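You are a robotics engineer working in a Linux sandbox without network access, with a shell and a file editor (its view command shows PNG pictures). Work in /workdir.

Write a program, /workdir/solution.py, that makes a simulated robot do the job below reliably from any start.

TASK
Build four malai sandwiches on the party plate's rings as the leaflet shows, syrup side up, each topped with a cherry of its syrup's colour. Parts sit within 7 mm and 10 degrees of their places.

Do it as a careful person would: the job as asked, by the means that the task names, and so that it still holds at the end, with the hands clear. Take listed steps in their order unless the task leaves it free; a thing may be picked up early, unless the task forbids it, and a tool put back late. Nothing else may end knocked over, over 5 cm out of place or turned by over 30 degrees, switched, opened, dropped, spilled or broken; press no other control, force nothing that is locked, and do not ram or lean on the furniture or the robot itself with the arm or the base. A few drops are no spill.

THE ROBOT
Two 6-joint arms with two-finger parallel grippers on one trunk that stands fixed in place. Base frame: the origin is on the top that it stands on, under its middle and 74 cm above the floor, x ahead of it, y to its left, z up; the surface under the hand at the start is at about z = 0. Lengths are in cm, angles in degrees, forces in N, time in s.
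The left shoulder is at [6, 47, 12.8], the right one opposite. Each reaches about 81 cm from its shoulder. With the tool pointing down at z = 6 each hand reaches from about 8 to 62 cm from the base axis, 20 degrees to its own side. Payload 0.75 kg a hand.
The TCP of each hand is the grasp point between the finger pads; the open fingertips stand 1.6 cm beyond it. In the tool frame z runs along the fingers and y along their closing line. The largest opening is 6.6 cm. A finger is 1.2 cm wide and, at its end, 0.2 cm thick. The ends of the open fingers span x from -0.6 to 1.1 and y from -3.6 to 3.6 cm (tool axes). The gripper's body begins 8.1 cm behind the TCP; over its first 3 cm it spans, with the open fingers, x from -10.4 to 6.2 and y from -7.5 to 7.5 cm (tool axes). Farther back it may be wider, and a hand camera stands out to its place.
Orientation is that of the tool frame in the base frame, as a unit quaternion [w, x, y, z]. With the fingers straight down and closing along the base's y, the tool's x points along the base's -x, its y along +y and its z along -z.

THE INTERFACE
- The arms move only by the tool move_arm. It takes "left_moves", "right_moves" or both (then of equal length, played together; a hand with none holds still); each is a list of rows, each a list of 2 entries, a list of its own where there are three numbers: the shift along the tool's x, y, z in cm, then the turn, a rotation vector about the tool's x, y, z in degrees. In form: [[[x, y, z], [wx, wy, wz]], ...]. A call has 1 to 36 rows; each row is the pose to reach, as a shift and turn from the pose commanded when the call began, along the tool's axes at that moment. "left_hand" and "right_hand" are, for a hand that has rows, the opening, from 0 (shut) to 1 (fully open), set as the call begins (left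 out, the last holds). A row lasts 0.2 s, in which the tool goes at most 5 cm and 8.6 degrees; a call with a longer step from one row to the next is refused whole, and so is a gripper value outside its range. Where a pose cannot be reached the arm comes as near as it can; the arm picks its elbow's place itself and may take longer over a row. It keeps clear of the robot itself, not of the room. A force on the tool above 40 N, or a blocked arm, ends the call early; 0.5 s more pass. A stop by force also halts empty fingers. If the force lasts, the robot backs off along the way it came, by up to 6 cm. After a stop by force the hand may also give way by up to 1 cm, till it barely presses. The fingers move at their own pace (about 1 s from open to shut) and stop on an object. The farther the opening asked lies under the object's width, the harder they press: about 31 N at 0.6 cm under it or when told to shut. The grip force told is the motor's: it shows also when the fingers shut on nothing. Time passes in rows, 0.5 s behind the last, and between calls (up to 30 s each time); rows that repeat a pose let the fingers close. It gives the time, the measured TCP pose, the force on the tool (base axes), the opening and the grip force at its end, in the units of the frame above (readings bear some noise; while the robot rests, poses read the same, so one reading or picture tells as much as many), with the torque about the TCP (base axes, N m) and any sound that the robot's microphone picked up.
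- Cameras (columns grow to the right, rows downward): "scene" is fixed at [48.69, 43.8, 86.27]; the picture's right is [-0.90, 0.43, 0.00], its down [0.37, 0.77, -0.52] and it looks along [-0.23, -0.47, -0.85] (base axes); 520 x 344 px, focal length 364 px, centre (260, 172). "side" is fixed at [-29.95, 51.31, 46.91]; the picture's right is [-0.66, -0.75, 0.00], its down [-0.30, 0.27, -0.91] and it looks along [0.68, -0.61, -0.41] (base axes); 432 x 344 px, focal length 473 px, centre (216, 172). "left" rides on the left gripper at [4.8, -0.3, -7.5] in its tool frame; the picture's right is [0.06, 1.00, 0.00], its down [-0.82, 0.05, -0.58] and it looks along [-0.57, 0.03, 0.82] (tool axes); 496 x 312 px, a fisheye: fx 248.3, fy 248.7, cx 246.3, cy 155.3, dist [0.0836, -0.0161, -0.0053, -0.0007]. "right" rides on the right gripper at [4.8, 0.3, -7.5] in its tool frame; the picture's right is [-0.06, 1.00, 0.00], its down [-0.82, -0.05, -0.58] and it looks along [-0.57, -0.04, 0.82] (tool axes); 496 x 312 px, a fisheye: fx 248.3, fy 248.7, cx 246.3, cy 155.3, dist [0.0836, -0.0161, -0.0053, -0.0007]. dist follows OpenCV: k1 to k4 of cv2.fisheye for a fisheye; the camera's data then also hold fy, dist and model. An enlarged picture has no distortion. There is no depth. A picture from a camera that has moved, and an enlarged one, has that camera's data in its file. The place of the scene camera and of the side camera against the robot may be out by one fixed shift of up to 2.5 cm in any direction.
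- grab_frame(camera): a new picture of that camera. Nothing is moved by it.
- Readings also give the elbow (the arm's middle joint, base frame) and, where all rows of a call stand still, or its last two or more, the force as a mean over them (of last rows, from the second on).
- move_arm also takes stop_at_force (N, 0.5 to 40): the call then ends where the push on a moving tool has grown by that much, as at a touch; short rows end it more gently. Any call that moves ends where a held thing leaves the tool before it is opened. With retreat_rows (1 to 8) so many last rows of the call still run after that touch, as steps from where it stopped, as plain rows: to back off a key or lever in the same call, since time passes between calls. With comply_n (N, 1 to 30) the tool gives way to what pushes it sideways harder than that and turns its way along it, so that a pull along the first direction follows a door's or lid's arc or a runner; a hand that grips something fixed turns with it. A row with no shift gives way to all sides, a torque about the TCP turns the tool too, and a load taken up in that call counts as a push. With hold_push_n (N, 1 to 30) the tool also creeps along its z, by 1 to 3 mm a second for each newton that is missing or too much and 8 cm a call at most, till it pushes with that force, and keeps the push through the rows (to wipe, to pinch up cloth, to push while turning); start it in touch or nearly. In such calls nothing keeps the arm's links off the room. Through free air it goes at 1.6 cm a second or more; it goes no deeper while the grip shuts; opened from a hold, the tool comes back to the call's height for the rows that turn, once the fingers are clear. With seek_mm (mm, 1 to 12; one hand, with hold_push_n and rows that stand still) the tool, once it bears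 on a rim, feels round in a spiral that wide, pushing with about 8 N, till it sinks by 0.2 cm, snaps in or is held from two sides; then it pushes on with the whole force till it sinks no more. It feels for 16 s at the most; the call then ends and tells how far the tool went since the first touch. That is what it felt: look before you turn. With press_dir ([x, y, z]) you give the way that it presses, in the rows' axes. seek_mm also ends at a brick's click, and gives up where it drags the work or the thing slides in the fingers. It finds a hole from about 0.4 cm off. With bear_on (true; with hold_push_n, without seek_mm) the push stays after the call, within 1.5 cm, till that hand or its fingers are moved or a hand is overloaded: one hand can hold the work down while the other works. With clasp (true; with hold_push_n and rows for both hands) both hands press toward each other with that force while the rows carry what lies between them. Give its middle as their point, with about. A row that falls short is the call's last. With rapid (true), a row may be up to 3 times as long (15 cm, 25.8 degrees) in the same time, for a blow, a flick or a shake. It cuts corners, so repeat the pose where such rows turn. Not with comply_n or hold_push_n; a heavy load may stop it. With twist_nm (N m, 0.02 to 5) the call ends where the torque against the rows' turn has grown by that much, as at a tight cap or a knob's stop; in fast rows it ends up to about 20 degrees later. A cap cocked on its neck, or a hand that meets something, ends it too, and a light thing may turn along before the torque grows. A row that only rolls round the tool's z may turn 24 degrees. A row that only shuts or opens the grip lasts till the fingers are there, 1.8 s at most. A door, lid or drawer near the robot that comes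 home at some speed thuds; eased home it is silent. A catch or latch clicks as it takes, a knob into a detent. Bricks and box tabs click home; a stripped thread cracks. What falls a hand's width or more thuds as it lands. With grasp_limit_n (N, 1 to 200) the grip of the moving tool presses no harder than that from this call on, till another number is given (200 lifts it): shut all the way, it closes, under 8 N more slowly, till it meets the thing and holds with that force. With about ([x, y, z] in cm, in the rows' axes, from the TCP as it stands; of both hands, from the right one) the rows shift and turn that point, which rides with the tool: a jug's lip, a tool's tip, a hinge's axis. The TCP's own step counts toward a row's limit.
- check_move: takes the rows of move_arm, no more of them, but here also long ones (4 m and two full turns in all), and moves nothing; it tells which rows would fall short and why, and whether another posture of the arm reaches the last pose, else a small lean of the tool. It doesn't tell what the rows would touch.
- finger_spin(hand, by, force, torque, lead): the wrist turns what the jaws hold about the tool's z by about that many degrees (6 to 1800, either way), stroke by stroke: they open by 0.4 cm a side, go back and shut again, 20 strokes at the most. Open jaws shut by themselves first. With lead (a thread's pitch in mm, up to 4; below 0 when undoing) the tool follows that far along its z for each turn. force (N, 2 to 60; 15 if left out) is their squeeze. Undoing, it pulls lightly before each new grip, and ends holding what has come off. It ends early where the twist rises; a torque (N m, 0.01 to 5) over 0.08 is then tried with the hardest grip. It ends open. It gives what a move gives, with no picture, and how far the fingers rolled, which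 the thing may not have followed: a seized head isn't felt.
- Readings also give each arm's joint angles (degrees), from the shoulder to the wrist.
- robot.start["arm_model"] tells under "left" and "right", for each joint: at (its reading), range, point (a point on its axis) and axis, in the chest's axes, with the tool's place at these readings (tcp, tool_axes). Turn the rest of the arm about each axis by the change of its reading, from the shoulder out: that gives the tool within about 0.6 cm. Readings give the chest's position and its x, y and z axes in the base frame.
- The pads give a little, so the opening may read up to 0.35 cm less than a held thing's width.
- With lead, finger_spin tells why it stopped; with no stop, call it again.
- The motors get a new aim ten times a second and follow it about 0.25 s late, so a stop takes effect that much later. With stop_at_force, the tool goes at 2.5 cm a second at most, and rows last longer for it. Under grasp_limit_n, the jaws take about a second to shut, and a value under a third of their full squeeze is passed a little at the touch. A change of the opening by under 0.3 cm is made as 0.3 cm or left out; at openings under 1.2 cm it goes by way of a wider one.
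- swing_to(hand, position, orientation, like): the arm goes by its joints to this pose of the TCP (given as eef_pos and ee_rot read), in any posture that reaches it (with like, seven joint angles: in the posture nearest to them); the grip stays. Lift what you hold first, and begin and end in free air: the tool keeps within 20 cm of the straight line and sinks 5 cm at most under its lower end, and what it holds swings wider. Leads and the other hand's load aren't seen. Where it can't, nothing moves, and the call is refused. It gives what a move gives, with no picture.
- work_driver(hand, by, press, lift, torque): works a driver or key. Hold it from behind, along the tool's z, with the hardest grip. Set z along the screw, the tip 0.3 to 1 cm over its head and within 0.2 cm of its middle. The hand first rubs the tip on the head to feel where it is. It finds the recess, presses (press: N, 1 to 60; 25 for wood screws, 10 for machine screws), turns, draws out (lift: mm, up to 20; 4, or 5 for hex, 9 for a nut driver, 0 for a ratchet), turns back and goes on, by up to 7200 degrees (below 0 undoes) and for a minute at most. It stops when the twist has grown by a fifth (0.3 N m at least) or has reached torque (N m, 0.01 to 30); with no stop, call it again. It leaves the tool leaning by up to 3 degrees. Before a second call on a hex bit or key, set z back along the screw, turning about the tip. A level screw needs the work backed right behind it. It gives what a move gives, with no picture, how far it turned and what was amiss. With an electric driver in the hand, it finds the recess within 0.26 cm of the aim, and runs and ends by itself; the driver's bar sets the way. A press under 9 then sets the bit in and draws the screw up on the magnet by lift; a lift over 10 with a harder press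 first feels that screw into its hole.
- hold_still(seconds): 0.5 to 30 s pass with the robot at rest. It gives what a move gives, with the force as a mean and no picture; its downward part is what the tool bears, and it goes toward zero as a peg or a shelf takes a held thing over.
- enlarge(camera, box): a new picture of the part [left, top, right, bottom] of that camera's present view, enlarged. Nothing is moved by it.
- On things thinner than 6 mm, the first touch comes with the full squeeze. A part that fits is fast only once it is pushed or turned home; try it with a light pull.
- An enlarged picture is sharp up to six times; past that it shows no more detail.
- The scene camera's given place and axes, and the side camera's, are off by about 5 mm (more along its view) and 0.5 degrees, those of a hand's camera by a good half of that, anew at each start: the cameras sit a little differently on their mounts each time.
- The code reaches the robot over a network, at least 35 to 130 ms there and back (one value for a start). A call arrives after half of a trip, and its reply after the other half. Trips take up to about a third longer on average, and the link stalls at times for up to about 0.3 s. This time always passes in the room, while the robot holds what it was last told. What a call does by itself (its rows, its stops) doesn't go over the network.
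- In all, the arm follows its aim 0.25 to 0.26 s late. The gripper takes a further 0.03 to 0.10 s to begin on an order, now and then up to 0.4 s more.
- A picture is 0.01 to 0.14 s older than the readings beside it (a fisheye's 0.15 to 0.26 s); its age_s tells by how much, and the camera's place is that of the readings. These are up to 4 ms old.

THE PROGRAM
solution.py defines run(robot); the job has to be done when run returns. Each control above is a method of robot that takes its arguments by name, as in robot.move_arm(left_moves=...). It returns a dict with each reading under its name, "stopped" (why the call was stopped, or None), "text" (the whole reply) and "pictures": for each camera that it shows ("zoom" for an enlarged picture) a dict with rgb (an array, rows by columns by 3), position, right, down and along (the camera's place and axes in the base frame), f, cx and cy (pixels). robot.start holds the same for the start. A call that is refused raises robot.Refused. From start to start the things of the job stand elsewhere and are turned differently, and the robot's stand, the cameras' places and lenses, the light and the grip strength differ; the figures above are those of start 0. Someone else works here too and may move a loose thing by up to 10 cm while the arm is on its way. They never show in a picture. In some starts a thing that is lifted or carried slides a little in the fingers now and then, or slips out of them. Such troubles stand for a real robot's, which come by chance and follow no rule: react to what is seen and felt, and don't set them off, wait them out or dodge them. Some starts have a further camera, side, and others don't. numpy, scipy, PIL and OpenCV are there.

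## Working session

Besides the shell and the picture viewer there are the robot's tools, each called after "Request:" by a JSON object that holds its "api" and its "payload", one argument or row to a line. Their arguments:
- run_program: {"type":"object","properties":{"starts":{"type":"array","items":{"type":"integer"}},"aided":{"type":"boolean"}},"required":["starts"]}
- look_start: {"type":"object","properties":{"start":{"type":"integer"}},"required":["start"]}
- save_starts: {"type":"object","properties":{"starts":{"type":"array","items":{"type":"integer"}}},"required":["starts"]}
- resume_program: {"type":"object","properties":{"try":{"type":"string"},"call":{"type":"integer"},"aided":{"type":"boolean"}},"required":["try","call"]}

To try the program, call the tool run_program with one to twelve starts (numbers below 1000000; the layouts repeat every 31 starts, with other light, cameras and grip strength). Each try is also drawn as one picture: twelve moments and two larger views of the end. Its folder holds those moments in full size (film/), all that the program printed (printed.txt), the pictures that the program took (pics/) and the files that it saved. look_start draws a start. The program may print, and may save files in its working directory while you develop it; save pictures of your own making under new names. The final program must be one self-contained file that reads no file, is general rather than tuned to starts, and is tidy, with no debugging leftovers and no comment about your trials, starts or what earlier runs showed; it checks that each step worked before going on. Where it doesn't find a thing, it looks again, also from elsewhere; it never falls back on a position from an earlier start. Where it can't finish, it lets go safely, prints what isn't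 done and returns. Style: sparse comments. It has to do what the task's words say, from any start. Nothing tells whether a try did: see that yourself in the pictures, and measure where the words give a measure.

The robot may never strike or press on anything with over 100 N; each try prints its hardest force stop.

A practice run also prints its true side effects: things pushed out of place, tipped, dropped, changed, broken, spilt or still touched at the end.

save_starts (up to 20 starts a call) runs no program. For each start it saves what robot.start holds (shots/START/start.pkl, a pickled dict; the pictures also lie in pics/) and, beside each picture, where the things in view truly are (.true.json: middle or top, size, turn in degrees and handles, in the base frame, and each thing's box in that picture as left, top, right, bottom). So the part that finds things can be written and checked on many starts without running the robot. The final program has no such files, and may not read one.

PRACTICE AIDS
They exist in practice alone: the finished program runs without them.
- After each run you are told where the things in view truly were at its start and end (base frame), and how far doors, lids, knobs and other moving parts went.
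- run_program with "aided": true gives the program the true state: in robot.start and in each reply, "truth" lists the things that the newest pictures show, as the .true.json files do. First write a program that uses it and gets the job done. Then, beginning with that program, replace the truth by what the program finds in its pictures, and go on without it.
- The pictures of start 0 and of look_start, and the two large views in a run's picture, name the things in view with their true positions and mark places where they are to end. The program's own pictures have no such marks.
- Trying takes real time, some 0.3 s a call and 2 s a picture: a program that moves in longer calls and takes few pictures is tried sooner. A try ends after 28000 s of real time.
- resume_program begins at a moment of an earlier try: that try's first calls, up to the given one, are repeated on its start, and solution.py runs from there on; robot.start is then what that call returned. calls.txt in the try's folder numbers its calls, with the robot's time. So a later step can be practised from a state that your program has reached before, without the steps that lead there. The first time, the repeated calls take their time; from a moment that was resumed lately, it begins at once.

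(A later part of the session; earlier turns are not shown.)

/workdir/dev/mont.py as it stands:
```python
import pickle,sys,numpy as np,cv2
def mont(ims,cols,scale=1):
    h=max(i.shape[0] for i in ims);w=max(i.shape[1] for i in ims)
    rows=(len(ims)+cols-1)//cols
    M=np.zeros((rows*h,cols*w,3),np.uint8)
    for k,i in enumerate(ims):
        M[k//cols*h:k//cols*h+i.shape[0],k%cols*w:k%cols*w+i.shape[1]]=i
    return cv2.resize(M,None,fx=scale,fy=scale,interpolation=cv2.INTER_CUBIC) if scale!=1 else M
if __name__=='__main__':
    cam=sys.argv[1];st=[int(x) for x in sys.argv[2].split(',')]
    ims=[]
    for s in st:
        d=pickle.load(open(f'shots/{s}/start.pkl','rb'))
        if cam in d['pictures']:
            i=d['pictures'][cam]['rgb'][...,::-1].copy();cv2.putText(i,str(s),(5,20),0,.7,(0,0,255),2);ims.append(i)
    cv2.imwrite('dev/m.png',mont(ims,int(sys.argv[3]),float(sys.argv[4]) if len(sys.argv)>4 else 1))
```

View /workdir/dev/m.png

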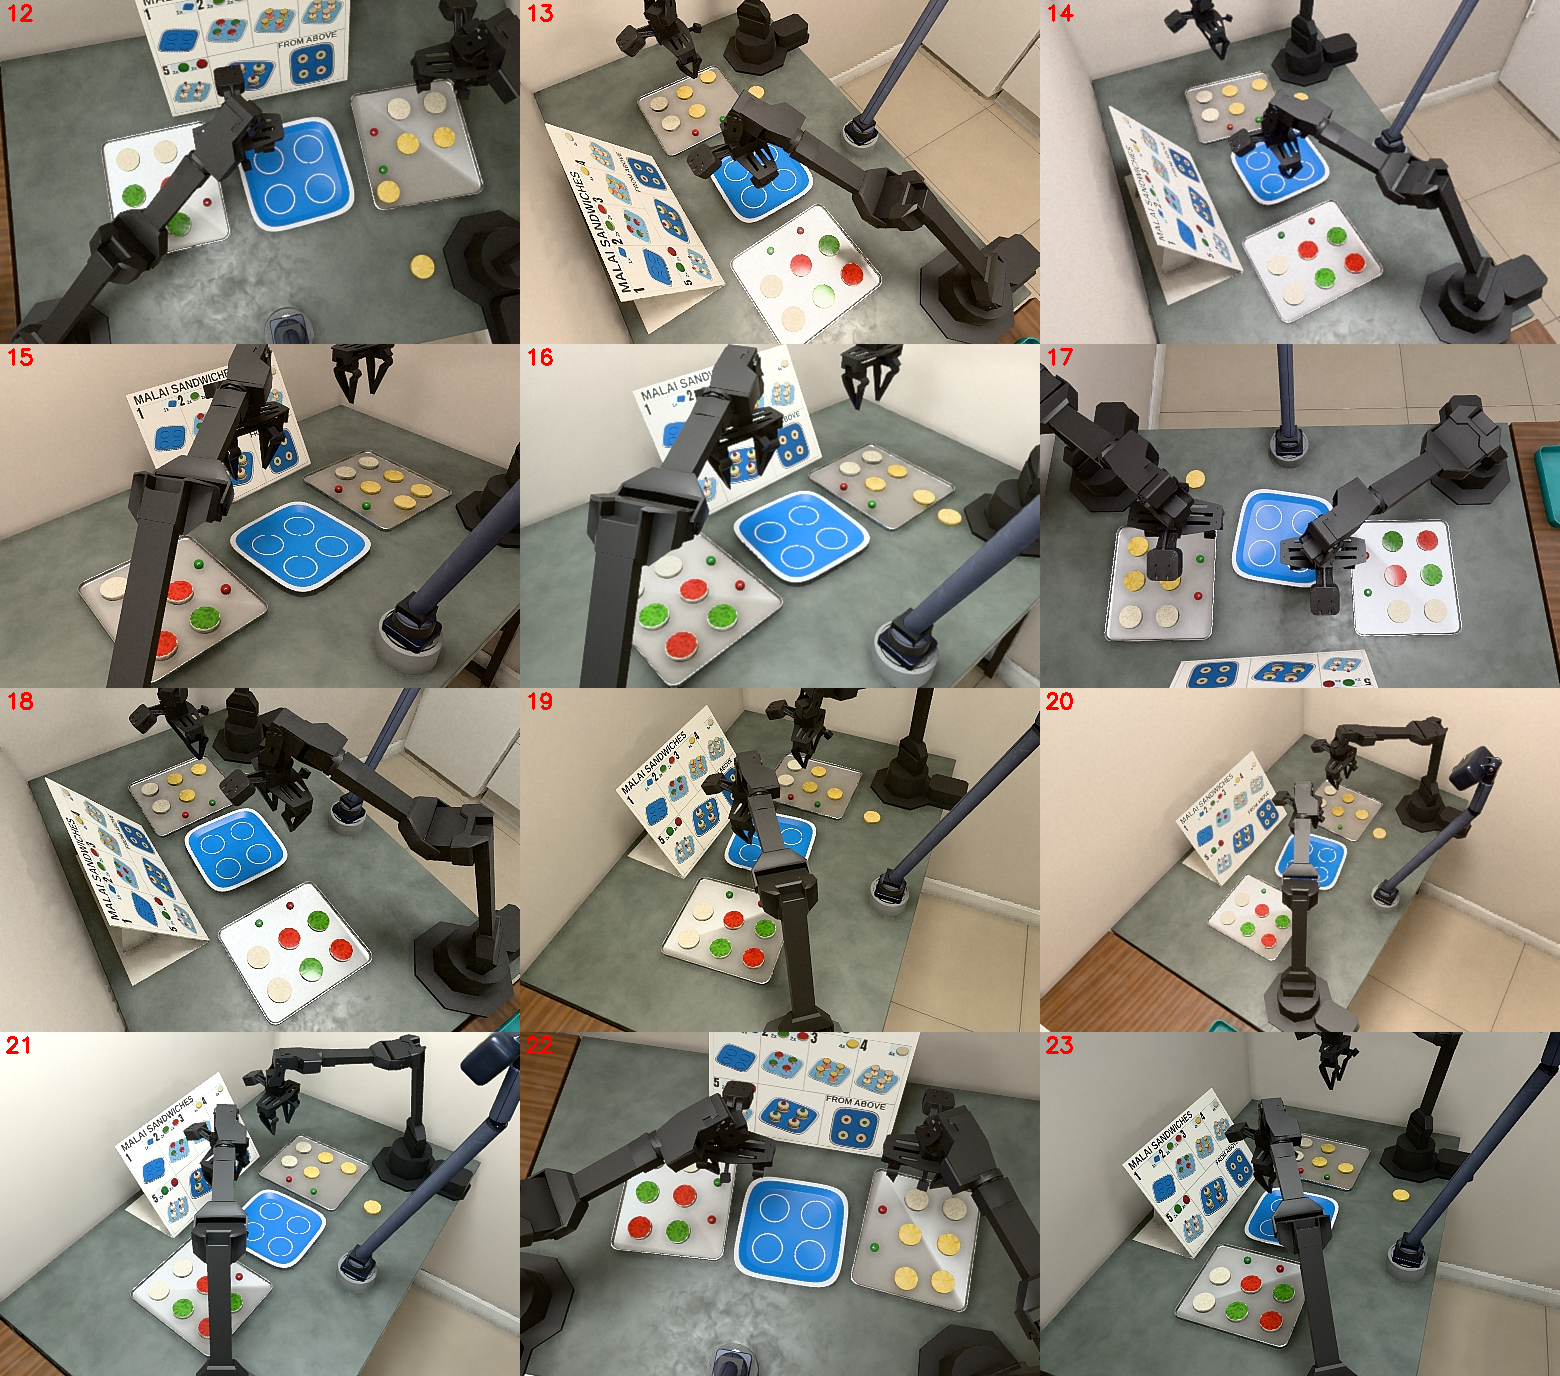

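```bash
cd /workdir; cat > solution.py <<'E'
import numpy as np
from scipy.spatial.transform import Rotation as Rot
def run(robot):
    s=robot.start
    print([m for m in dir(robot) if not m.startswith('_')])
    r=robot.swing_to(hand='left',position=[22,35,28],orientation=[0,0,1,0])
    print(r['text']); print(r.keys(), r['pictures'].keys())
    r=robot.swing_to(hand='right',position=[22,-40,28],orientation=[0,0,1,0])
    r=robot.grab_frame(camera='scene')
    print(r['text']); print(r.keys())
    p=r['pictures']['scene']
    def proj(X):
        d=np.array(X)-p['position']
        return np.array([p['cx']+p['f']*d@p['right']/(d@p['along']),p['cy']+p['f']*d@p['down']/(d@p['along'])])
    c=np.array([proj(X) for X in [(48,12,0),(48,-26,0),(62,12,26),(62,-26,26)]])
    lo=np.maximum(c.min(0)-10,0);hi=np.minimum(c.max(0)+10,[519,343])
    r=robot.enlarge(camera='scene',box=[int(lo[0]),int(lo[1]),int(hi[0]),int(hi[1])])
    print(r['text']); z=r['pictures']['zoom'];print({k:(v.shape if k=='rgb' else v) for k,v in z.items()})
    m=(lo+hi)/2
    for a,b in [(lo,m),([m[0],lo[1]],[hi[0],m[1]]),([lo[0],m[1]],[m[0],hi[1]]),(m,hi)]:
        r=robot.enlarge(camera='scene',box=[int(a[0]),int(a[1]),int(b[0]),int(b[1])])
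        z=r['pictures']['zoom'];print({k:(v.shape if k=='rgb' else v) for k,v in z.items()})
    r=robot.move_arm(left_moves=[[[0,0,1],[0,0,0]]])
    print(r['text']); print(r.keys(), r['pictures'].keys())
    r=robot.enlarge(camera='left',box=[100,0,400,200])
    print(r['text']); z=r['pictures']['zoom'];print({k:(v.shape if k=='rgb' else v) for k,v in z.items()})
    r=robot.check_move(left_moves=[[[0,0,100],[0,0,0]]])
    print(r)
E
```

```text
(no output)
```

Request:
{"api": "run_program", "payload": {
  "starts": [15],
  "aided": true
}}

```text
start 15: the program ran to its end; ended at 5 s after 11 calls; force stops 0; side effects: none; picture: runs/003_start15/film.png
truly, at the start (base frame, cm): party plate middle [30.0, -5.3, 0.9], turned -89.0 degrees; red syrup round middle [26.3, 30.2, 1.0], turned -91.0 degrees; malai cheese disc middle [24.8, -41.7, 0.9], turned -94.0 degrees; small white bread round middle [43.3, 29.8, 1.0], turned -91.0 degrees; red candied cherry middle [29.4, 14.6, 1.2], turned -91.0 degrees; green syrup round middle [34.8, 30.0, 1.0], turned -91.0 degrees; malai cheese disc middle [33.3, -42.2, 0.9], turned -94.0 degrees; small white bread round middle [43.1, 21.2, 1.0], turned -91.0 degrees; green candied cherry middle [38.4, 14.3, 1.2], turned -91.0 degrees; red syrup round middle [34.6, 21.4, 1.0], turned -91.0 degrees; malai cheese disc middle [33.9, -33.6, 0.9], turned -94.0 degrees; small white bread round middle [41.8, -42.8, 1.0], turned -94.0 degrees; red candied cherry middle [38.3, -26.9, 1.2], turned -94.0 degrees; green syrup round middle [26.1, 21.6, 1.0], turned -91.0 degrees; malai cheese disc middle [24.5, -34.4, 0.9], turned -180.0 degrees; small white bread round middle [42.4, -34.2, 1.0], turned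 -94.0 degrees
truly, at the end (base frame, cm): party plate middle [30.0, -5.3, 0.9], turned -89.0 degrees; red syrup round middle [26.3, 30.2, 1.0], turned -91.0 degrees; malai cheese disc middle [24.8, -41.7, 0.9], turned -94.0 degrees; small white bread round middle [43.3, 29.8, 1.0], turned -91.0 degrees; red candied cherry middle [29.4, 14.6, 1.2], turned -91.0 degrees; green syrup round middle [34.8, 30.0, 1.0], turned -91.0 degrees; malai cheese disc middle [33.3, -42.2, 0.9], turned -94.0 degrees; small white bread round middle [43.1, 21.2, 1.0], turned -91.0 degrees; green candied cherry middle [38.4, 14.3, 1.2], turned -91.0 degrees; red syrup round middle [34.6, 21.4, 1.0], turned -91.0 degrees; malai cheese disc middle [33.9, -33.6, 0.9], turned -94.0 degrees; small white bread round middle [41.8, -42.8, 1.0], turned -94.0 degrees; red candied cherry middle [38.3, -26.9, 1.2], turned -94.0 degrees; green syrup round middle [26.1, 21.6, 1.0], turned -91.0 degrees; malai cheese disc middle [24.5, -34.4, 0.9], turned -180.0 degrees; small white bread round middle [42.4, -34.2, 1.0], turned -94.0 degrees
ulder); short by 42.4 cm and 0.0 degrees; no clear posture reaches the last pose from here)', 'left hand would fall short': 'row 1 (row 1: joint 2 at its end (1 is at the shoulder); short by 42.4 cm and 0.0 degrees; no clear posture reaches the last pose from here)', 'truth': [{'name': 'party plate', 'centre': [30.0, -5.3, 0.9], 'size': [23.6, 23.6, 1.7], 'yaw': -89.0, 'tilt': 0, 'foot_top_z': [0.0, 1.7]}, {'name': 'red syrup round', 'centre': [26.3, 30.2, 1.0], 'size': [5.4, 5.4, 1.2], 'yaw': -91.0, 'tilt': 0, 'foot_top_z': [0.4, 1.6]}, {'name': 'malai cheese disc', 'centre': [24.8, -41.7, 0.9], 'size': [5.0, 5.0, 0.9], 'yaw': -94.0, 'tilt': 0, 'foot_top_z':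 [0.4, 1.3]}, {'name': 'small white bread round', 'centre': [43.3, 29.8, 1.0], 'size': [5.4, 5.4, 1.2], 'yaw': -91.0, 'tilt': 0, 'foot_top_z': [0.4, 1.6]}, {'name': 'red candied cherry', 'centre': [29.4, 14.6, 1.2], 'size': [2.0, 2.0, 1.6], 'yaw': -91.0, 'tilt': 0, 'foot_top_z': [0.4, 2.0]}, {'name': 'green syrup round', 'centre': [34.8, 30.0, 1.0], 'size': [5.4, 5.4, 1.2], 'yaw': -91.0, 'tilt': 0, 'foot_top_z': [0.4, 1.6]}, {'name': 'malai cheese disc', 'centre': [33.3, -42.2, 0.9], 'size': [5.0, 5.0, 0.9], 'yaw': -94.0, 'tilt': 0, 'foot_top_z': [0.4, 1.3]}, {'name': 'small white bread round', 'centre': [43.1, 21.2, 1.0], 'size': [5.4, 5.4, 1.2], 'yaw': -91.0, 'tilt': 0, 'foot_top_z': [0.4, 1.6]}, {'name': 'green candied cherry', 'centre': [38.4, 14.3, 1.2], 'size': [2.0, 2.0, 1.6], 'yaw': -91.0, 'tilt': 0, 'foot_top_z': [0.4, 2.0]}, {'name': 'red syrup round', 'centre': [34.6, 21.4, 1.0], 'size': [5.4, 5.4, 1.2], 'yaw': -91.0, 'tilt': 0, 'foot_top_z': [0.4, 1.6]}, {'name': 'malai cheese disc', 'centre': [33.9, -33.6, 0.9], 'size': [5.0, 5.0, 0.9], 'yaw': -94.0, 'tilt': 0, 'foot_top_z': [0.4, 1.3]}, {'name': 'small white bread round', 'centre': [41.8, -42.8, 1.0], 'size': [5.4, 5.4, 1.2], 'yaw': -94.0, 'tilt': 0, 'foot_top_z': [0.4, 1.6]}, {'name': 'red candied cherry', 'centre': [38.3, -26.9, 1.2], 'size': [2.0, 2.0, 1.6], 'yaw': -94.0, 'tilt': 0, 'foot_top_z': [0.4, 2.0]}, {'name': 'green syrup round', 'centre': [26.1, 21.6, 1.0], 'size': [5.4, 5.4, 1.2], 'yaw': -91.0, 'tilt': 0, 'foot_top_z': [0.4, 1.6]}, {'name': 'malai cheese disc', 'centre': [24.5, -34.4, 0.9], 'size': [5.0, 5.0, 0.9], 'yaw': -180.0, 'tilt': 0, 'foot_top_z': [0.4, 1.3]}, {'name': 'small white bread round', 'centre': [42.4, -34.2, 1.0], 'size': [5.4, 5.4, 1.2], 'yaw': -94.0, 'tilt': 0, 'foot_top_z':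 [0.4, 1.6]}], 'pictures': {}}
```

```bash
cd /workdir; ls -R runs/003_start15; cat runs/003_start15/calls.txt; cut -c1-900 runs/003_start15/printed.txt
```

```text
runs/003_start15:
calls.txt
film
film.png
pics
printed.txt
solution.py

runs/003_start15/film:
00_0s.png
01_0s.png
02_0s.png
03_4s.png
04_4s.png
05_4s.png
06_4s.png
07_4s.png
08_4s.png
09_5s.png
10_5s.png
11_5s.png

runs/003_start15/pics:
000_left.json
000_left.png
000_right.json
000_right.png
000_scene.json
000_scene.png
000_side.json
000_side.png
003_scene.json
003_scene.png
004_zoom.json
004_zoom.png
005_zoom.json
005_zoom.png
006_zoom.json
006_zoom.png
007_zoom.json
007_zoom.png
008_zoom.json
008_zoom.png
010_zoom.json
010_zoom.png
1 2.2 s swing_to
2 3.6 s swing_to
3 3.6 s grab_frame
4 3.7 s enlarge
5 3.8 s enlarge
6 3.8 s enlarge
7 3.9 s enlarge
8 3.9 s enlarge
9 4.7 s move_arm
10 4.7 s enlarge
11 4.8 s check_move
['Refused', 'start']
clock: 2.2
left_eef_pos: [22.14, 34.79, 27.74]
left_ee_rot: [-0.008, -0.001, 1.0, 0.006]
left_contact_force: [2.7, -2.3, 3.1]
left_wrist_torque: [0.11, 0.15, 0.0]
left_grip_width: 6.61
left_grip_force: 0.2
left_joint angles: [37.1, -28.0, 0.0, 107.2, 0.1, 101.9, 37.1]
left_elbow: [-1.09, 52.29, 42.09]
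right_eef_pos: [33.79, -24.66, 27.7]
right_ee_rot: [-0.003, -0.002, 1.0, -0.003]
right_contact_force: [0.4, -1.6, -0.4]
right_wrist_torque: [0.02, -0.04, -0.07]
right_grip_width: 6.61
right_grip_force: 0.0
right_joint angles: [38.8, 0.6, 0.0, 79.9, 0.0, 100.0, 38.5]
right_elbow: [10.89, -43.1, 42.71]
chest position: [0.02, 0.01, 12.8]
chest axes: [[1.0, 0.0, 0.0], [0.0, 1.0, 0.0], [0.0, 0.0, 1.0]]
dict_keys(['stopped', 'text', 'clock', 'left_eef_pos', 'left_ee_rot', 'left_contact_force', 'left_wrist_torque', 'left_grip_width', 'left_grip_force', 'left_joint angles', 'left_elbow', 'right_eef_pos', 'right_ee_rot', 'right_contact_force', 'right_wrist_torque', 'right_grip_width', 'right_grip_force', 'right_joint angles', 'right_elbow', 'chest position', 'chest axes', 'truth', 'pictures']) dict_keys([])
taken
dict_keys(['stopped', 'text', 'taken', 'truth', 'pictures'])
1.75 times; it has an f, cx and cy of its own
{'position': array([-22.32,  50.32,  62.39]), 'right': array([-0.6616, -0.7498,  0.    ]), 'down': array([-0.4433,  0.3911, -0.8065]), 'along': array([ 0.6048, -0.5336, -0.5912]), 'f': 821.8, 'cx': 343.8, 'cy': 293.4, 'age_s': 0.03, 'rgb': (344, 520, 3)}
{'position': array([-22.32,  50.32,  62.39]), 'right': array([-0.6616, -0.7498,  0.    ]), 'down': array([-0.4433,  0.3911, -0.8065]), 'along': array([ 0.6048, -0.5336, -0.5912]), 'f': 1635.3, 'cx': 598.8, 'cy': 583.8, 'age_s': 0.047, 'rgb': (344, 520, 3)}
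{'position': array([-22.32,  50.32,  62.39]), 'right': array([-0.6616, -0.7498,  0.    ]), 'down': array([-0.4433,  0.3911, -0.8065]), 'along': array([ 0.6048, -0.5336, -0.5912]), 'f': 1635.3, 'cx': 254.8, 'cy': 583.8, 'age_s': 0.03, 'rgb': (344, 520, 3)}
{'position': array([-22.32,  50.32,  62.39]), 'right': array([-0.6616, -0.7498,  0.    ]), 'down': array([-0.4433,  0.3911, -0.8065]), 'along': array([ 0.6048, -0.5336, -0.5912]), 'f': 1652.0, 'cx': 602.2, 'cy': 242.2, 'age_s': 0.023, 'rgb': (344, 520, 3)}
{'position': array([-22.32,  50.32,  62.39]), 'right': array([-0.6616, -0.7498,  0.    ]), 'down': array([-0.4433,  0.3911, -0.8065]), 'along': array([ 0.6048, -0.5336, -0.5912]), 'f': 1652.0, 'cx': 254.7, 'cy': 242.2, 'age_s': 0.03, 'rgb': (344, 520, 3)}
clock: 4.7
left_eef_pos: [22.11, 34.86, 26.74]
left_ee_rot: [-0.008, -0.001, 1.0, 0.006]
left_contact_force: [3.9, -3.4, 3.6]
left_wrist_torque: [0.08, 0.15, -0.01]
left_grip_width: 6.61
left_grip_force: 0.1
left_joint angles: [36.9, -28.4, 0.0, 109.5, 0.0, 100.1, 37.0]
left_elbow: [-1.2, 52.41, 41.99]
right_eef_pos: [22.36, -39.83, 27.69]
right_ee_rot: [-0.004, 0.0, 1.0, -0.004]
right_contact_force: [3.8, 2.0, 2.1]
right_wrist_torque: [0.08, -0.13, -0.02]
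right_grip_width: 6.61
right_grip_force: 0.0
right_joint angles: [23.8, -32.7, 0.0, 110.4, -0.1, 103.0, 23.8]
right_elbow: [-4.29, -51.5, 41.3]
left joints allow a turn about the tool's z of: [210.0, -130.0]
chest position: [0.02, 0.01, 12.8]
chest axes: [[1.0, 0.0, 0.0], [0.0, 1.0, 0.0], [0.0, 0.0, 1.0]]
dict_keys(['stopped', 'text', 'clock', 'left_eef_pos', 'left_ee_rot', 'left_contact_force', 'left_wrist_torque', 'left_grip_width', 'left_grip_force', 'left_joint angles', 'left_elbow', 'right_eef_pos', 'right_ee_rot', 'right_contact_force', 'right_wrist_torque', 'right_grip_width', 'right_grip_force', 'right_joint angles', 'right_elbow', "left joints allow a turn about the tool's z of", 'chest position', 'chest axes', 'truth', 'pictures']) dict_keys([])
1.32 times; it has an f, cx and cy of its own
{'position': array([17.66, 34.51, 34.32]), 'right': array([-0.0608,  0.998 ,  0.0132]), 'down': array([0.8262, 0.0429, 0.5617]), 'along': array([ 0.56  ,  0.0451, -0.8272]), 'f': 326.8, 'cx': 240.0, 'cy': 343.8, 'age_s': 0.231, 'rgb': (496, 496, 3)}
{'stopped': None, 'text': 'left hand would fall short: row 1 (row 1: joint 2 at its end (1 is at the shoulder); short by 42.4 cm and 0.0 degrees; no clear posture reaches the last pose from here)', 'left hand would fall short': 'row 1 (row 1: joint 2 at its end (1 is at the shoulder); short by 42.4 cm and 0.0 degrees; no clear posture reaches the last pose from here)', 'truth': [{'name': 'party plate', 'centre': [30.0, -5.3, 0.9], 'size': [23.6, 23.6, 1.7], 'yaw': -89.0, 'tilt': 0, 'foot_top_z': [0.0, 1.7]}, {'name': 'red syrup round', 'centre': [26.3, 30.2, 1.0], 'size': [5.4, 5.4, 1.2], 'yaw': -91.0, 'tilt': 0, 'foot_top_z': [0.4, 1.6]}, {'name': 'malai cheese disc', 'centre': [24.8, -41.7, 0.9], 'size': [5.0, 5.0, 0.9], 'yaw':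 -94.0, 'tilt': 0, 'foot_top_z': [0.4, 1.3]}, {'name': 'small white bread round', 'centre': [43.3, 29.8, 1.0], 'size': [5.4, 5.4, 1.2], 'yaw': -91.0, 'tilt': 0, 
```

View /workdir/runs/003_start15/film.png

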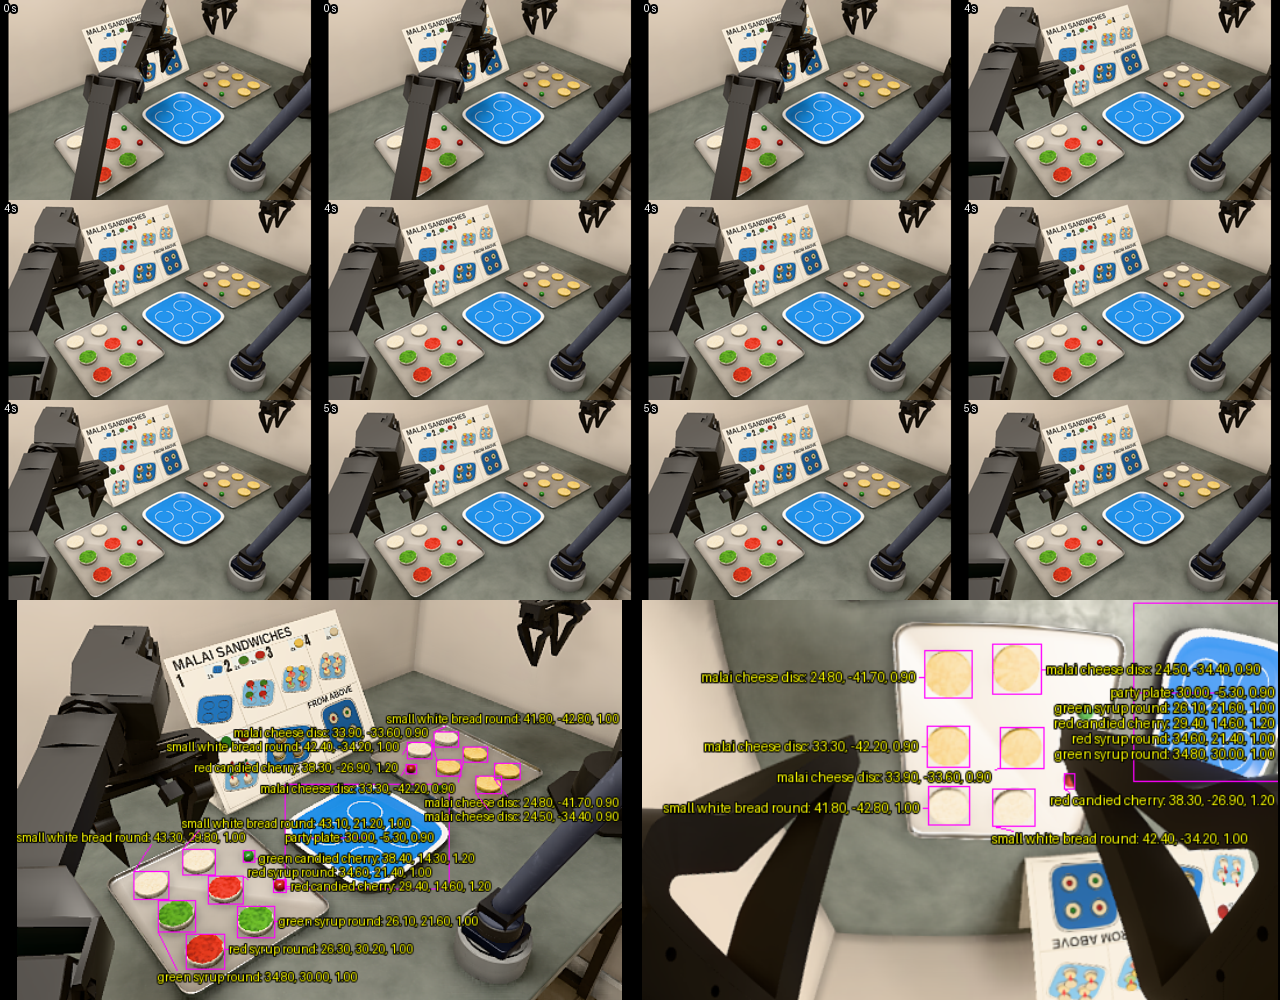

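```bash
cd /workdir; python3 -c "
import cv2,sys
sys.path.insert(0,'dev')
from mont import mont
d='runs/003_start15/pics/'
cv2.imwrite('dev/m.png',mont([cv2.imread(d+f'00{i}_zoom.png') for i in (5,6,7,8)],2,1.6))"
```

```text
(no output)
```

View /workdir/dev/m.png

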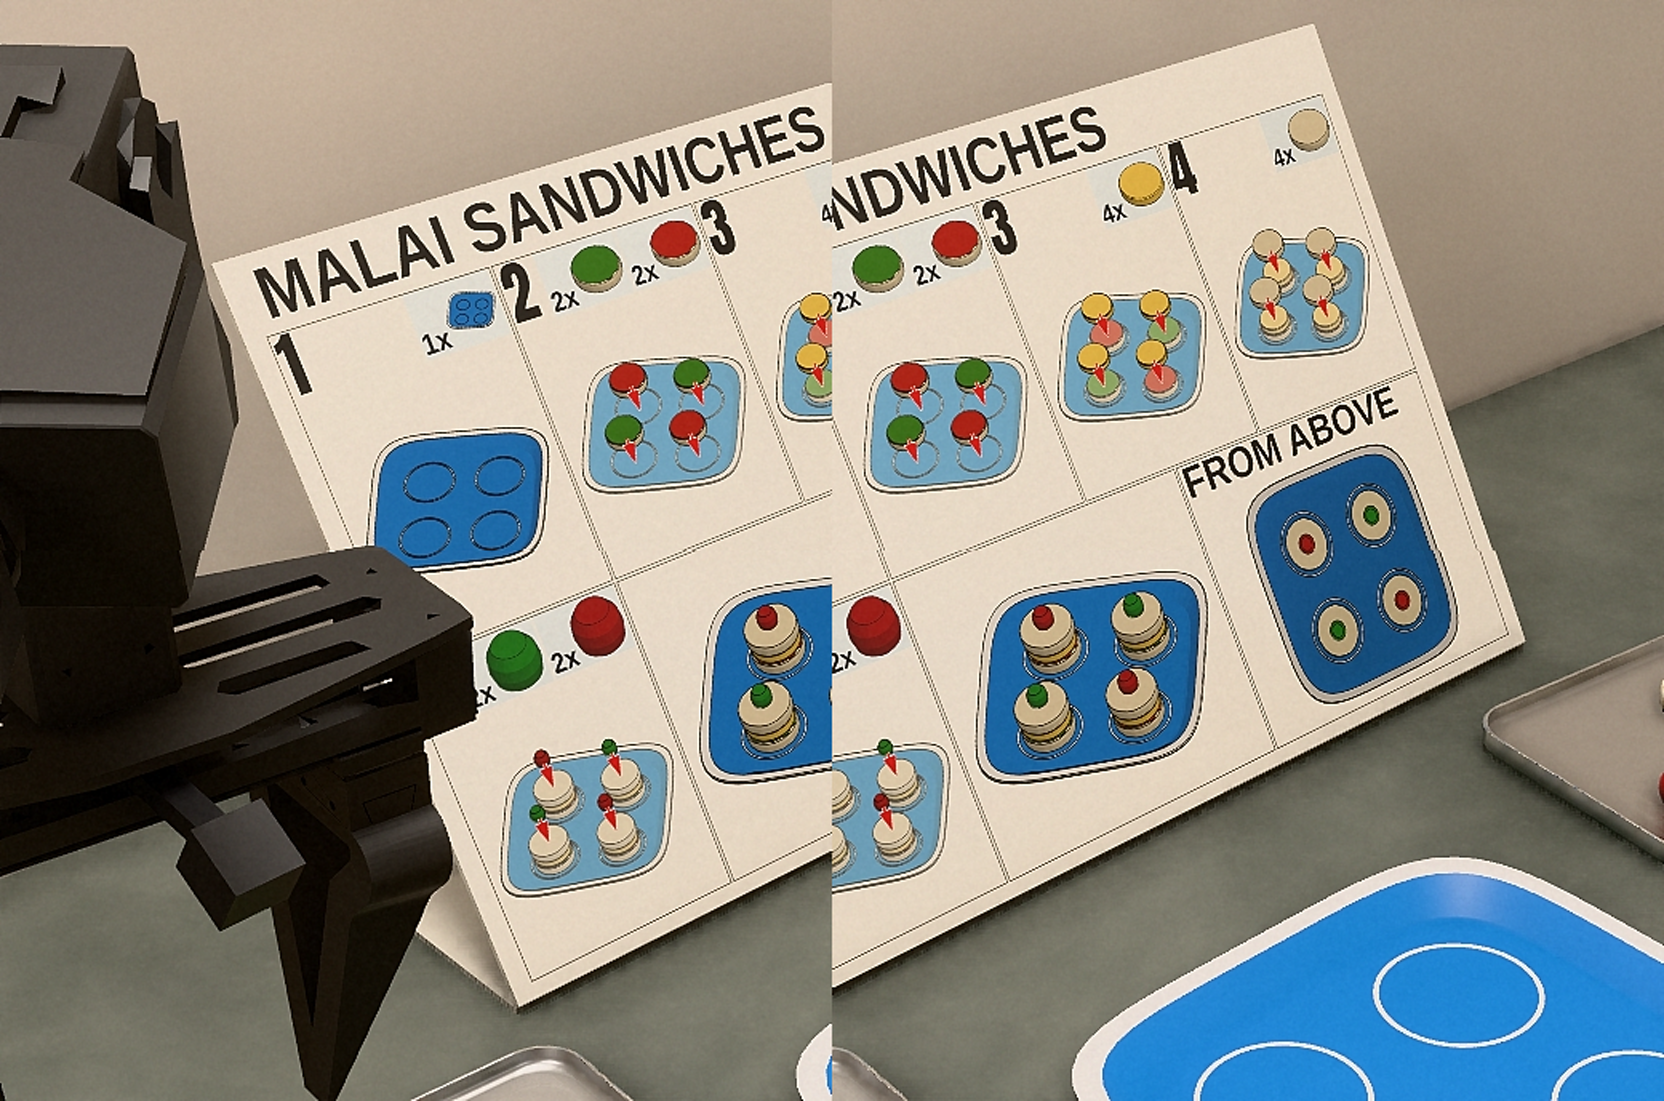

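```bash
cd /workdir; cat > solution.py <<'E'
import numpy as np, pickle
from scipy.spatial.transform import Rotation as Rot
def R_of(q): return Rot.from_quat([q[1],q[2],q[3],q[0]])
def q_of(R): 
    q=R.as_quat(); return [float(q[3]),float(q[0]),float(q[1]),float(q[2])]
def down(yaw): return Rot.from_euler('z',yaw,degrees=True)*R_of([0,0,1,0])
LOG=[]
class Arm:
    def __init__(s,robot,name):
        s.robot=robot;s.n=name;s.r=robot.start
        s.cp=np.array(s.r[name+'_eef_pos']);s.cR=R_of(s.r[name+'_ee_rot'])
    def log(s,tag):
        r=s.r
        LOG.append(dict(tag=tag,arm=s.n,cp=s.cp.copy(),cq=q_of(s.cR),r={k:v for k,v in r.items() if k not in('pictures','text')}))
    def swing(s,p,R):
        s.r=s.robot.swing_to(hand=s.n,position=[float(x) for x in p],orientation=q_of(R));s.cp=np.array(p,float);s.cR=R;s.log('swing')
    def go(s,p,R=None,step=3.0,extra=0,tag='go',**kw):
        R=R or s.cR
        d=s.cR.inv().apply(np.array(p)-s.cp);w=(s.cR.inv()*R).as_rotvec(degrees=True)
        n=int(max(1,np.ceil(np.linalg.norm(d)/step),np.ceil(np.linalg.norm(w)/8)))
        rows=[[(d*k/n).tolist(),(w*k/n).tolist()] for k in range(1,n+1)]
        rows+=[rows[-1]]*extra
        s.r=s.robot.move_arm(**{s.n+'_moves':rows},**kw);s.cp=np.array(p,float);s.cR=R;s.log(tag)
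        if s.r['stopped']:print('stopped',s.r['stopped'])
        e=np.array(s.r[s.n+'_eef_pos'])-s.cp
        er=(R_of(s.r[s.n+'_ee_rot'])*s.cR.inv()).as_rotvec(degrees=True)
        print(s.n,tag,np.round(s.cp,2),'err',np.round(e,2),np.round(er,1),s.r[s.n+'_contact_force'],s.r[s.n+'_joint angles'])
    def pic(s,box=None):
        r=s.robot.grab_frame(camera=s.n) if box is None else s.robot.enlarge(camera=s.n,box=box)
        p=list(r['pictures'].values())[0]
        LOG.append(dict(tag='pic',arm=s.n,pic=p,truth=r.get('truth'),r={k:v for k,v in s.r.items() if k not in('pictures','text')}))
def run(robot):
    L=Arm(robot,'left');Rr=Arm(robot,'right')
    T=robot.start['truth']
    get=lambda n:[np.array(t['centre']) for t in T if t['name']==n]
    P=get('party plate')[0]
    L.swing([25,22,24],down(0));L.pic()
    Rr.swing([25,-33,24],down(0));Rr.pic()
    for A,names in((L,['red syrup round','green candied cherry']),(Rr,['malai cheese disc'])):
        for nm in names:
            c=sorted(get(nm),key=lambda c:-c[0])[0]
            for h in (14,8,4.5):
                A.go([c[0],c[1],h+c[2]],extra=1);A.pic()
            A.pic([146,0,346,200])
            A.go([c[0],c[1],12])
        A.go([P[0],P[1],14],extra=1);A.pic()
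        A.go([P[0],P[1],8],extra=1);A.pic()
        for ax in range(3):
            for sg in [1]*5+[-1]*8+[1]*3:
                d=np.zeros(3);d[ax]=0.1*sg
                A.go(A.cp+d,tag='small%d'%ax)
        A.pic()
        A.go([P[0],P[1],14])
        A.go([25,22 if A is L else -33,20])
    pickle.dump(LOG,open('log.pkl','wb'))
E
```

```text
(no output)
```

Request:
{"api": "run_program", "payload": {
  "starts": [0],
  "aided": true
}}

```text
start 0: the program ran to its end; ended at 120 s after 138 calls; force stops 0; side effects: none; picture: runs/004_start0/film.png
truly, at the start (base frame, cm): party plate middle [31.4, -8.2, 0.9], turned -3.0 degrees; red syrup round middle [25.7, 28.8, 1.0], turned -90.0 degrees; malai cheese disc middle [24.3, -35.9, 0.9], turned -101.0 degrees; small white bread round middle [42.7, 28.8, 1.0], turned -90.0 degrees; red candied cherry middle [29.2, 13.2, 1.2], turned -90.0 degrees; green syrup round middle [34.2, 28.8, 1.0], turned -90.0 degrees; malai cheese disc middle [34.2, -42.8, 0.9], turned -90.0 degrees; small white bread round middle [42.7, 20.2, 1.0], turned -90.0 degrees; green candied cherry middle [38.2, 13.2, 1.2], turned -90.0 degrees; red syrup round middle [34.2, 20.2, 1.0], turned -90.0 degrees; malai cheese disc middle [34.2, -34.2, 0.9], turned -90.0 degrees; small white bread round middle [42.7, -42.8, 1.0], turned -90.0 degrees; red candied cherry middle [38.2, -27.2, 1.2], turned -90.0 degrees; green syrup round middle [25.7, 20.2, 1.0], turned -90.0 degrees; malai cheese disc middle [14.2, -30.5, 0.5], turned -55.0 degrees; small white bread round middle [42.7, -34.2, 1.0], turned -90.0 degrees
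truly, at the end (base frame, cm): party plate middle [31.4, -8.2, 0.9], turned -3.0 degrees; red syrup round middle [25.7, 28.8, 1.0], turned -90.0 degrees; malai cheese disc middle [24.3, -35.9, 0.9], turned -101.0 degrees; small white bread round middle [42.7, 28.8, 1.0], turned -90.0 degrees; red candied cherry middle [29.2, 13.2, 1.2], turned -90.0 degrees; green syrup round middle [34.2, 28.8, 1.0], turned -90.0 degrees; malai cheese disc middle [34.2, -42.8, 0.9], turned -90.0 degrees; small white bread round middle [42.7, 20.2, 1.0], turned -90.0 degrees; green candied cherry middle [38.2, 13.2, 1.2], turned -90.0 degrees; red syrup round middle [34.2, 20.2, 1.0], turned -90.0 degrees; malai cheese disc middle [34.2, -34.2, 0.9], turned -90.0 degrees; small white bread round middle [42.7, -42.8, 1.0], turned -90.0 degrees; red candied cherry middle [38.2, -27.2, 1.2], turned -90.0 degrees; green syrup round middle [25.7, 20.2, 1.0], turned -90.0 degrees; malai cheese disc middle [14.2, -30.5, 0.5], turned -55.0 degrees; small white bread round middle [42.7, -34.2, 1.0], turned -90.0 degrees
56.7, 25.8, 0.0, 84.6, 0.1, 71.3, 56.7]
right small1 [31.4 -8.2  8. ] err [-0.19 -0.38 -1.17] [-1.3  0.9 -0.1] [-0.8, -1.5, -0.5] [56.7, 25.8, 0.0, 84.6, 0.1, 71.3, 56.7]
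right small2 [31.4 -8.2  8.1] err [-0.19 -0.37 -1.26] [-1.3  0.9 -0.1] [-1.8, -2.2, -0.9] [56.7, 25.8, 0.0, 84.6, 0.1, 71.3, 56.7]
right small2 [31.4 -8.2  8.2] err [-0.18 -0.34 -1.27] [-1.3  0.9 -0.1] [-1.8, -3.3, -2.0] [56.7, 25.8, 0.0, 84.4, 0.1, 71.5, 56.7]
right small2 [31.4 -8.2  8.3] err [-0.18 -0.34 -1.32] [-1.4  1.  -0.1] [-0.8, -2.5, -2.3] [56.7, 25.8, 0.0, 84.3, 0.1, 71.6, 56.7]
right small2 [31.4 -8.2  8.4] err [-0.17 -0.31 -1.29] [-1.4  1.  -0.1] [-2.3, -3.7, -1.7] [56.7, 25.7, 0.0, 84.0, 0.1, 71.9, 56.7]
right small2 [31.4 -8.2  8.5] err [-0.16 -0.3  -1.36] [-1.4  1.  -0.1] [-0.7, -2.0, -2.0] [56.7, 25.7, 0.0, 84.0, 0.1, 72.0, 56.7]
right small2 [31.4 -8.2  8.4] err [-0.16 -0.29 -1.24] [-1.4  1.  -0.1] [-0.4, -1.1, -1.0] [56.7, 25.7, 0.0, 84.0, 0.1, 72.0, 56.7]
right small2 [31.4 -8.2  8.3] err [-0.16 -0.29 -1.13] [-1.4  0.9 -0.1] [-1.5, -1.6, -0.6] [56.7, 25.7, 0.0, 83.9, 0.1, 72.0, 56.7]
right small2 [31.4 -8.2  8.2] err [-0.16 -0.28 -1.02] [-1.3  0.9 -0.1] [0.3, -0.7, -0.4] [56.7, 25.7, 0.0, 83.9, 0.1, 72.0, 56.7]
right small2 [31.4 -8.2  8.1] err [-0.14 -0.21 -0.94] [-1.1  0.9 -0.1] [-0.3, 0.5, 1.8] [56.7, 25.7, 0.0, 83.9, 0.1, 71.8, 56.7]
right small2 [31.4 -8.2  8. ] err [-0.07 -0.16 -0.83] [-1.   0.7 -0.1] [1.0, 2.8, 1.5] [56.7, 25.7, 0.0, 83.9, 0.1, 71.6, 56.7]
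right small2 [31.4 -8.2  7.9] err [-0.05 -0.13 -0.77] [-0.9  0.7 -0.1] [1.5, 2.6, 2.3] [56.7, 25.8, 0.0, 84.0, 0.1, 71.4, 56.7]
right small2 [31.4 -8.2  7.8] err [-0.06 -0.14 -0.68] [-0.9  0.7 -0.1] [0.7, 1.5, 0.9] [56.7, 25.8, 0.0, 84.0, 0.1, 71.4, 56.7]
right small2 [31.4 -8.2  7.7] err [-0.04 -0.09 -0.61] [-0.8  0.6 -0.1] [0.5, 1.5, 1.5] [56.7, 25.8, 0.0, 84.1, 0.1, 71.2, 56.7]
right small2 [31.4 -8.2  7.8] err [-0.05 -0.1  -0.73] [-0.8  0.6 -0.1] [0.2, -0.6, 0.9] [56.7, 25.8, 0.0, 84.1, 0.1, 71.2, 56.7]
right small2 [31.4 -8.2  7.9] err [-0.05 -0.1  -0.84] [-0.8  0.6 -0.1] [-0.2, -0.3, 0.8] [56.7, 25.8, 0.0, 84.1, 0.1, 71.2, 56.7]
right small2 [31.4 -8.2  8. ] err [-0.06 -0.11 -0.94] [-0.9  0.6 -0.1] [-0.7, -0.8, -0.6] [56.7, 25.8, 0.0, 84.1, 0.1, 71.2, 56.7]
right go [31.4 -8.2 14. ] err [-0.19 -0.26 -2.55] [-2.5  1.7  0. ] [2.0, 0.7, -2.3] [56.8, 24.3, 0.0, 77.8, 0.1, 81.0, 56.7]
right go [ 25. -33.  20.] err [ 0.2   0.44 -0.68] [-0.6  1.   0. ] [4.1, 2.1, 1.2] [36.8, -21.3, 0.0, 118.2, 0.2, 84.3, 36.7]
```

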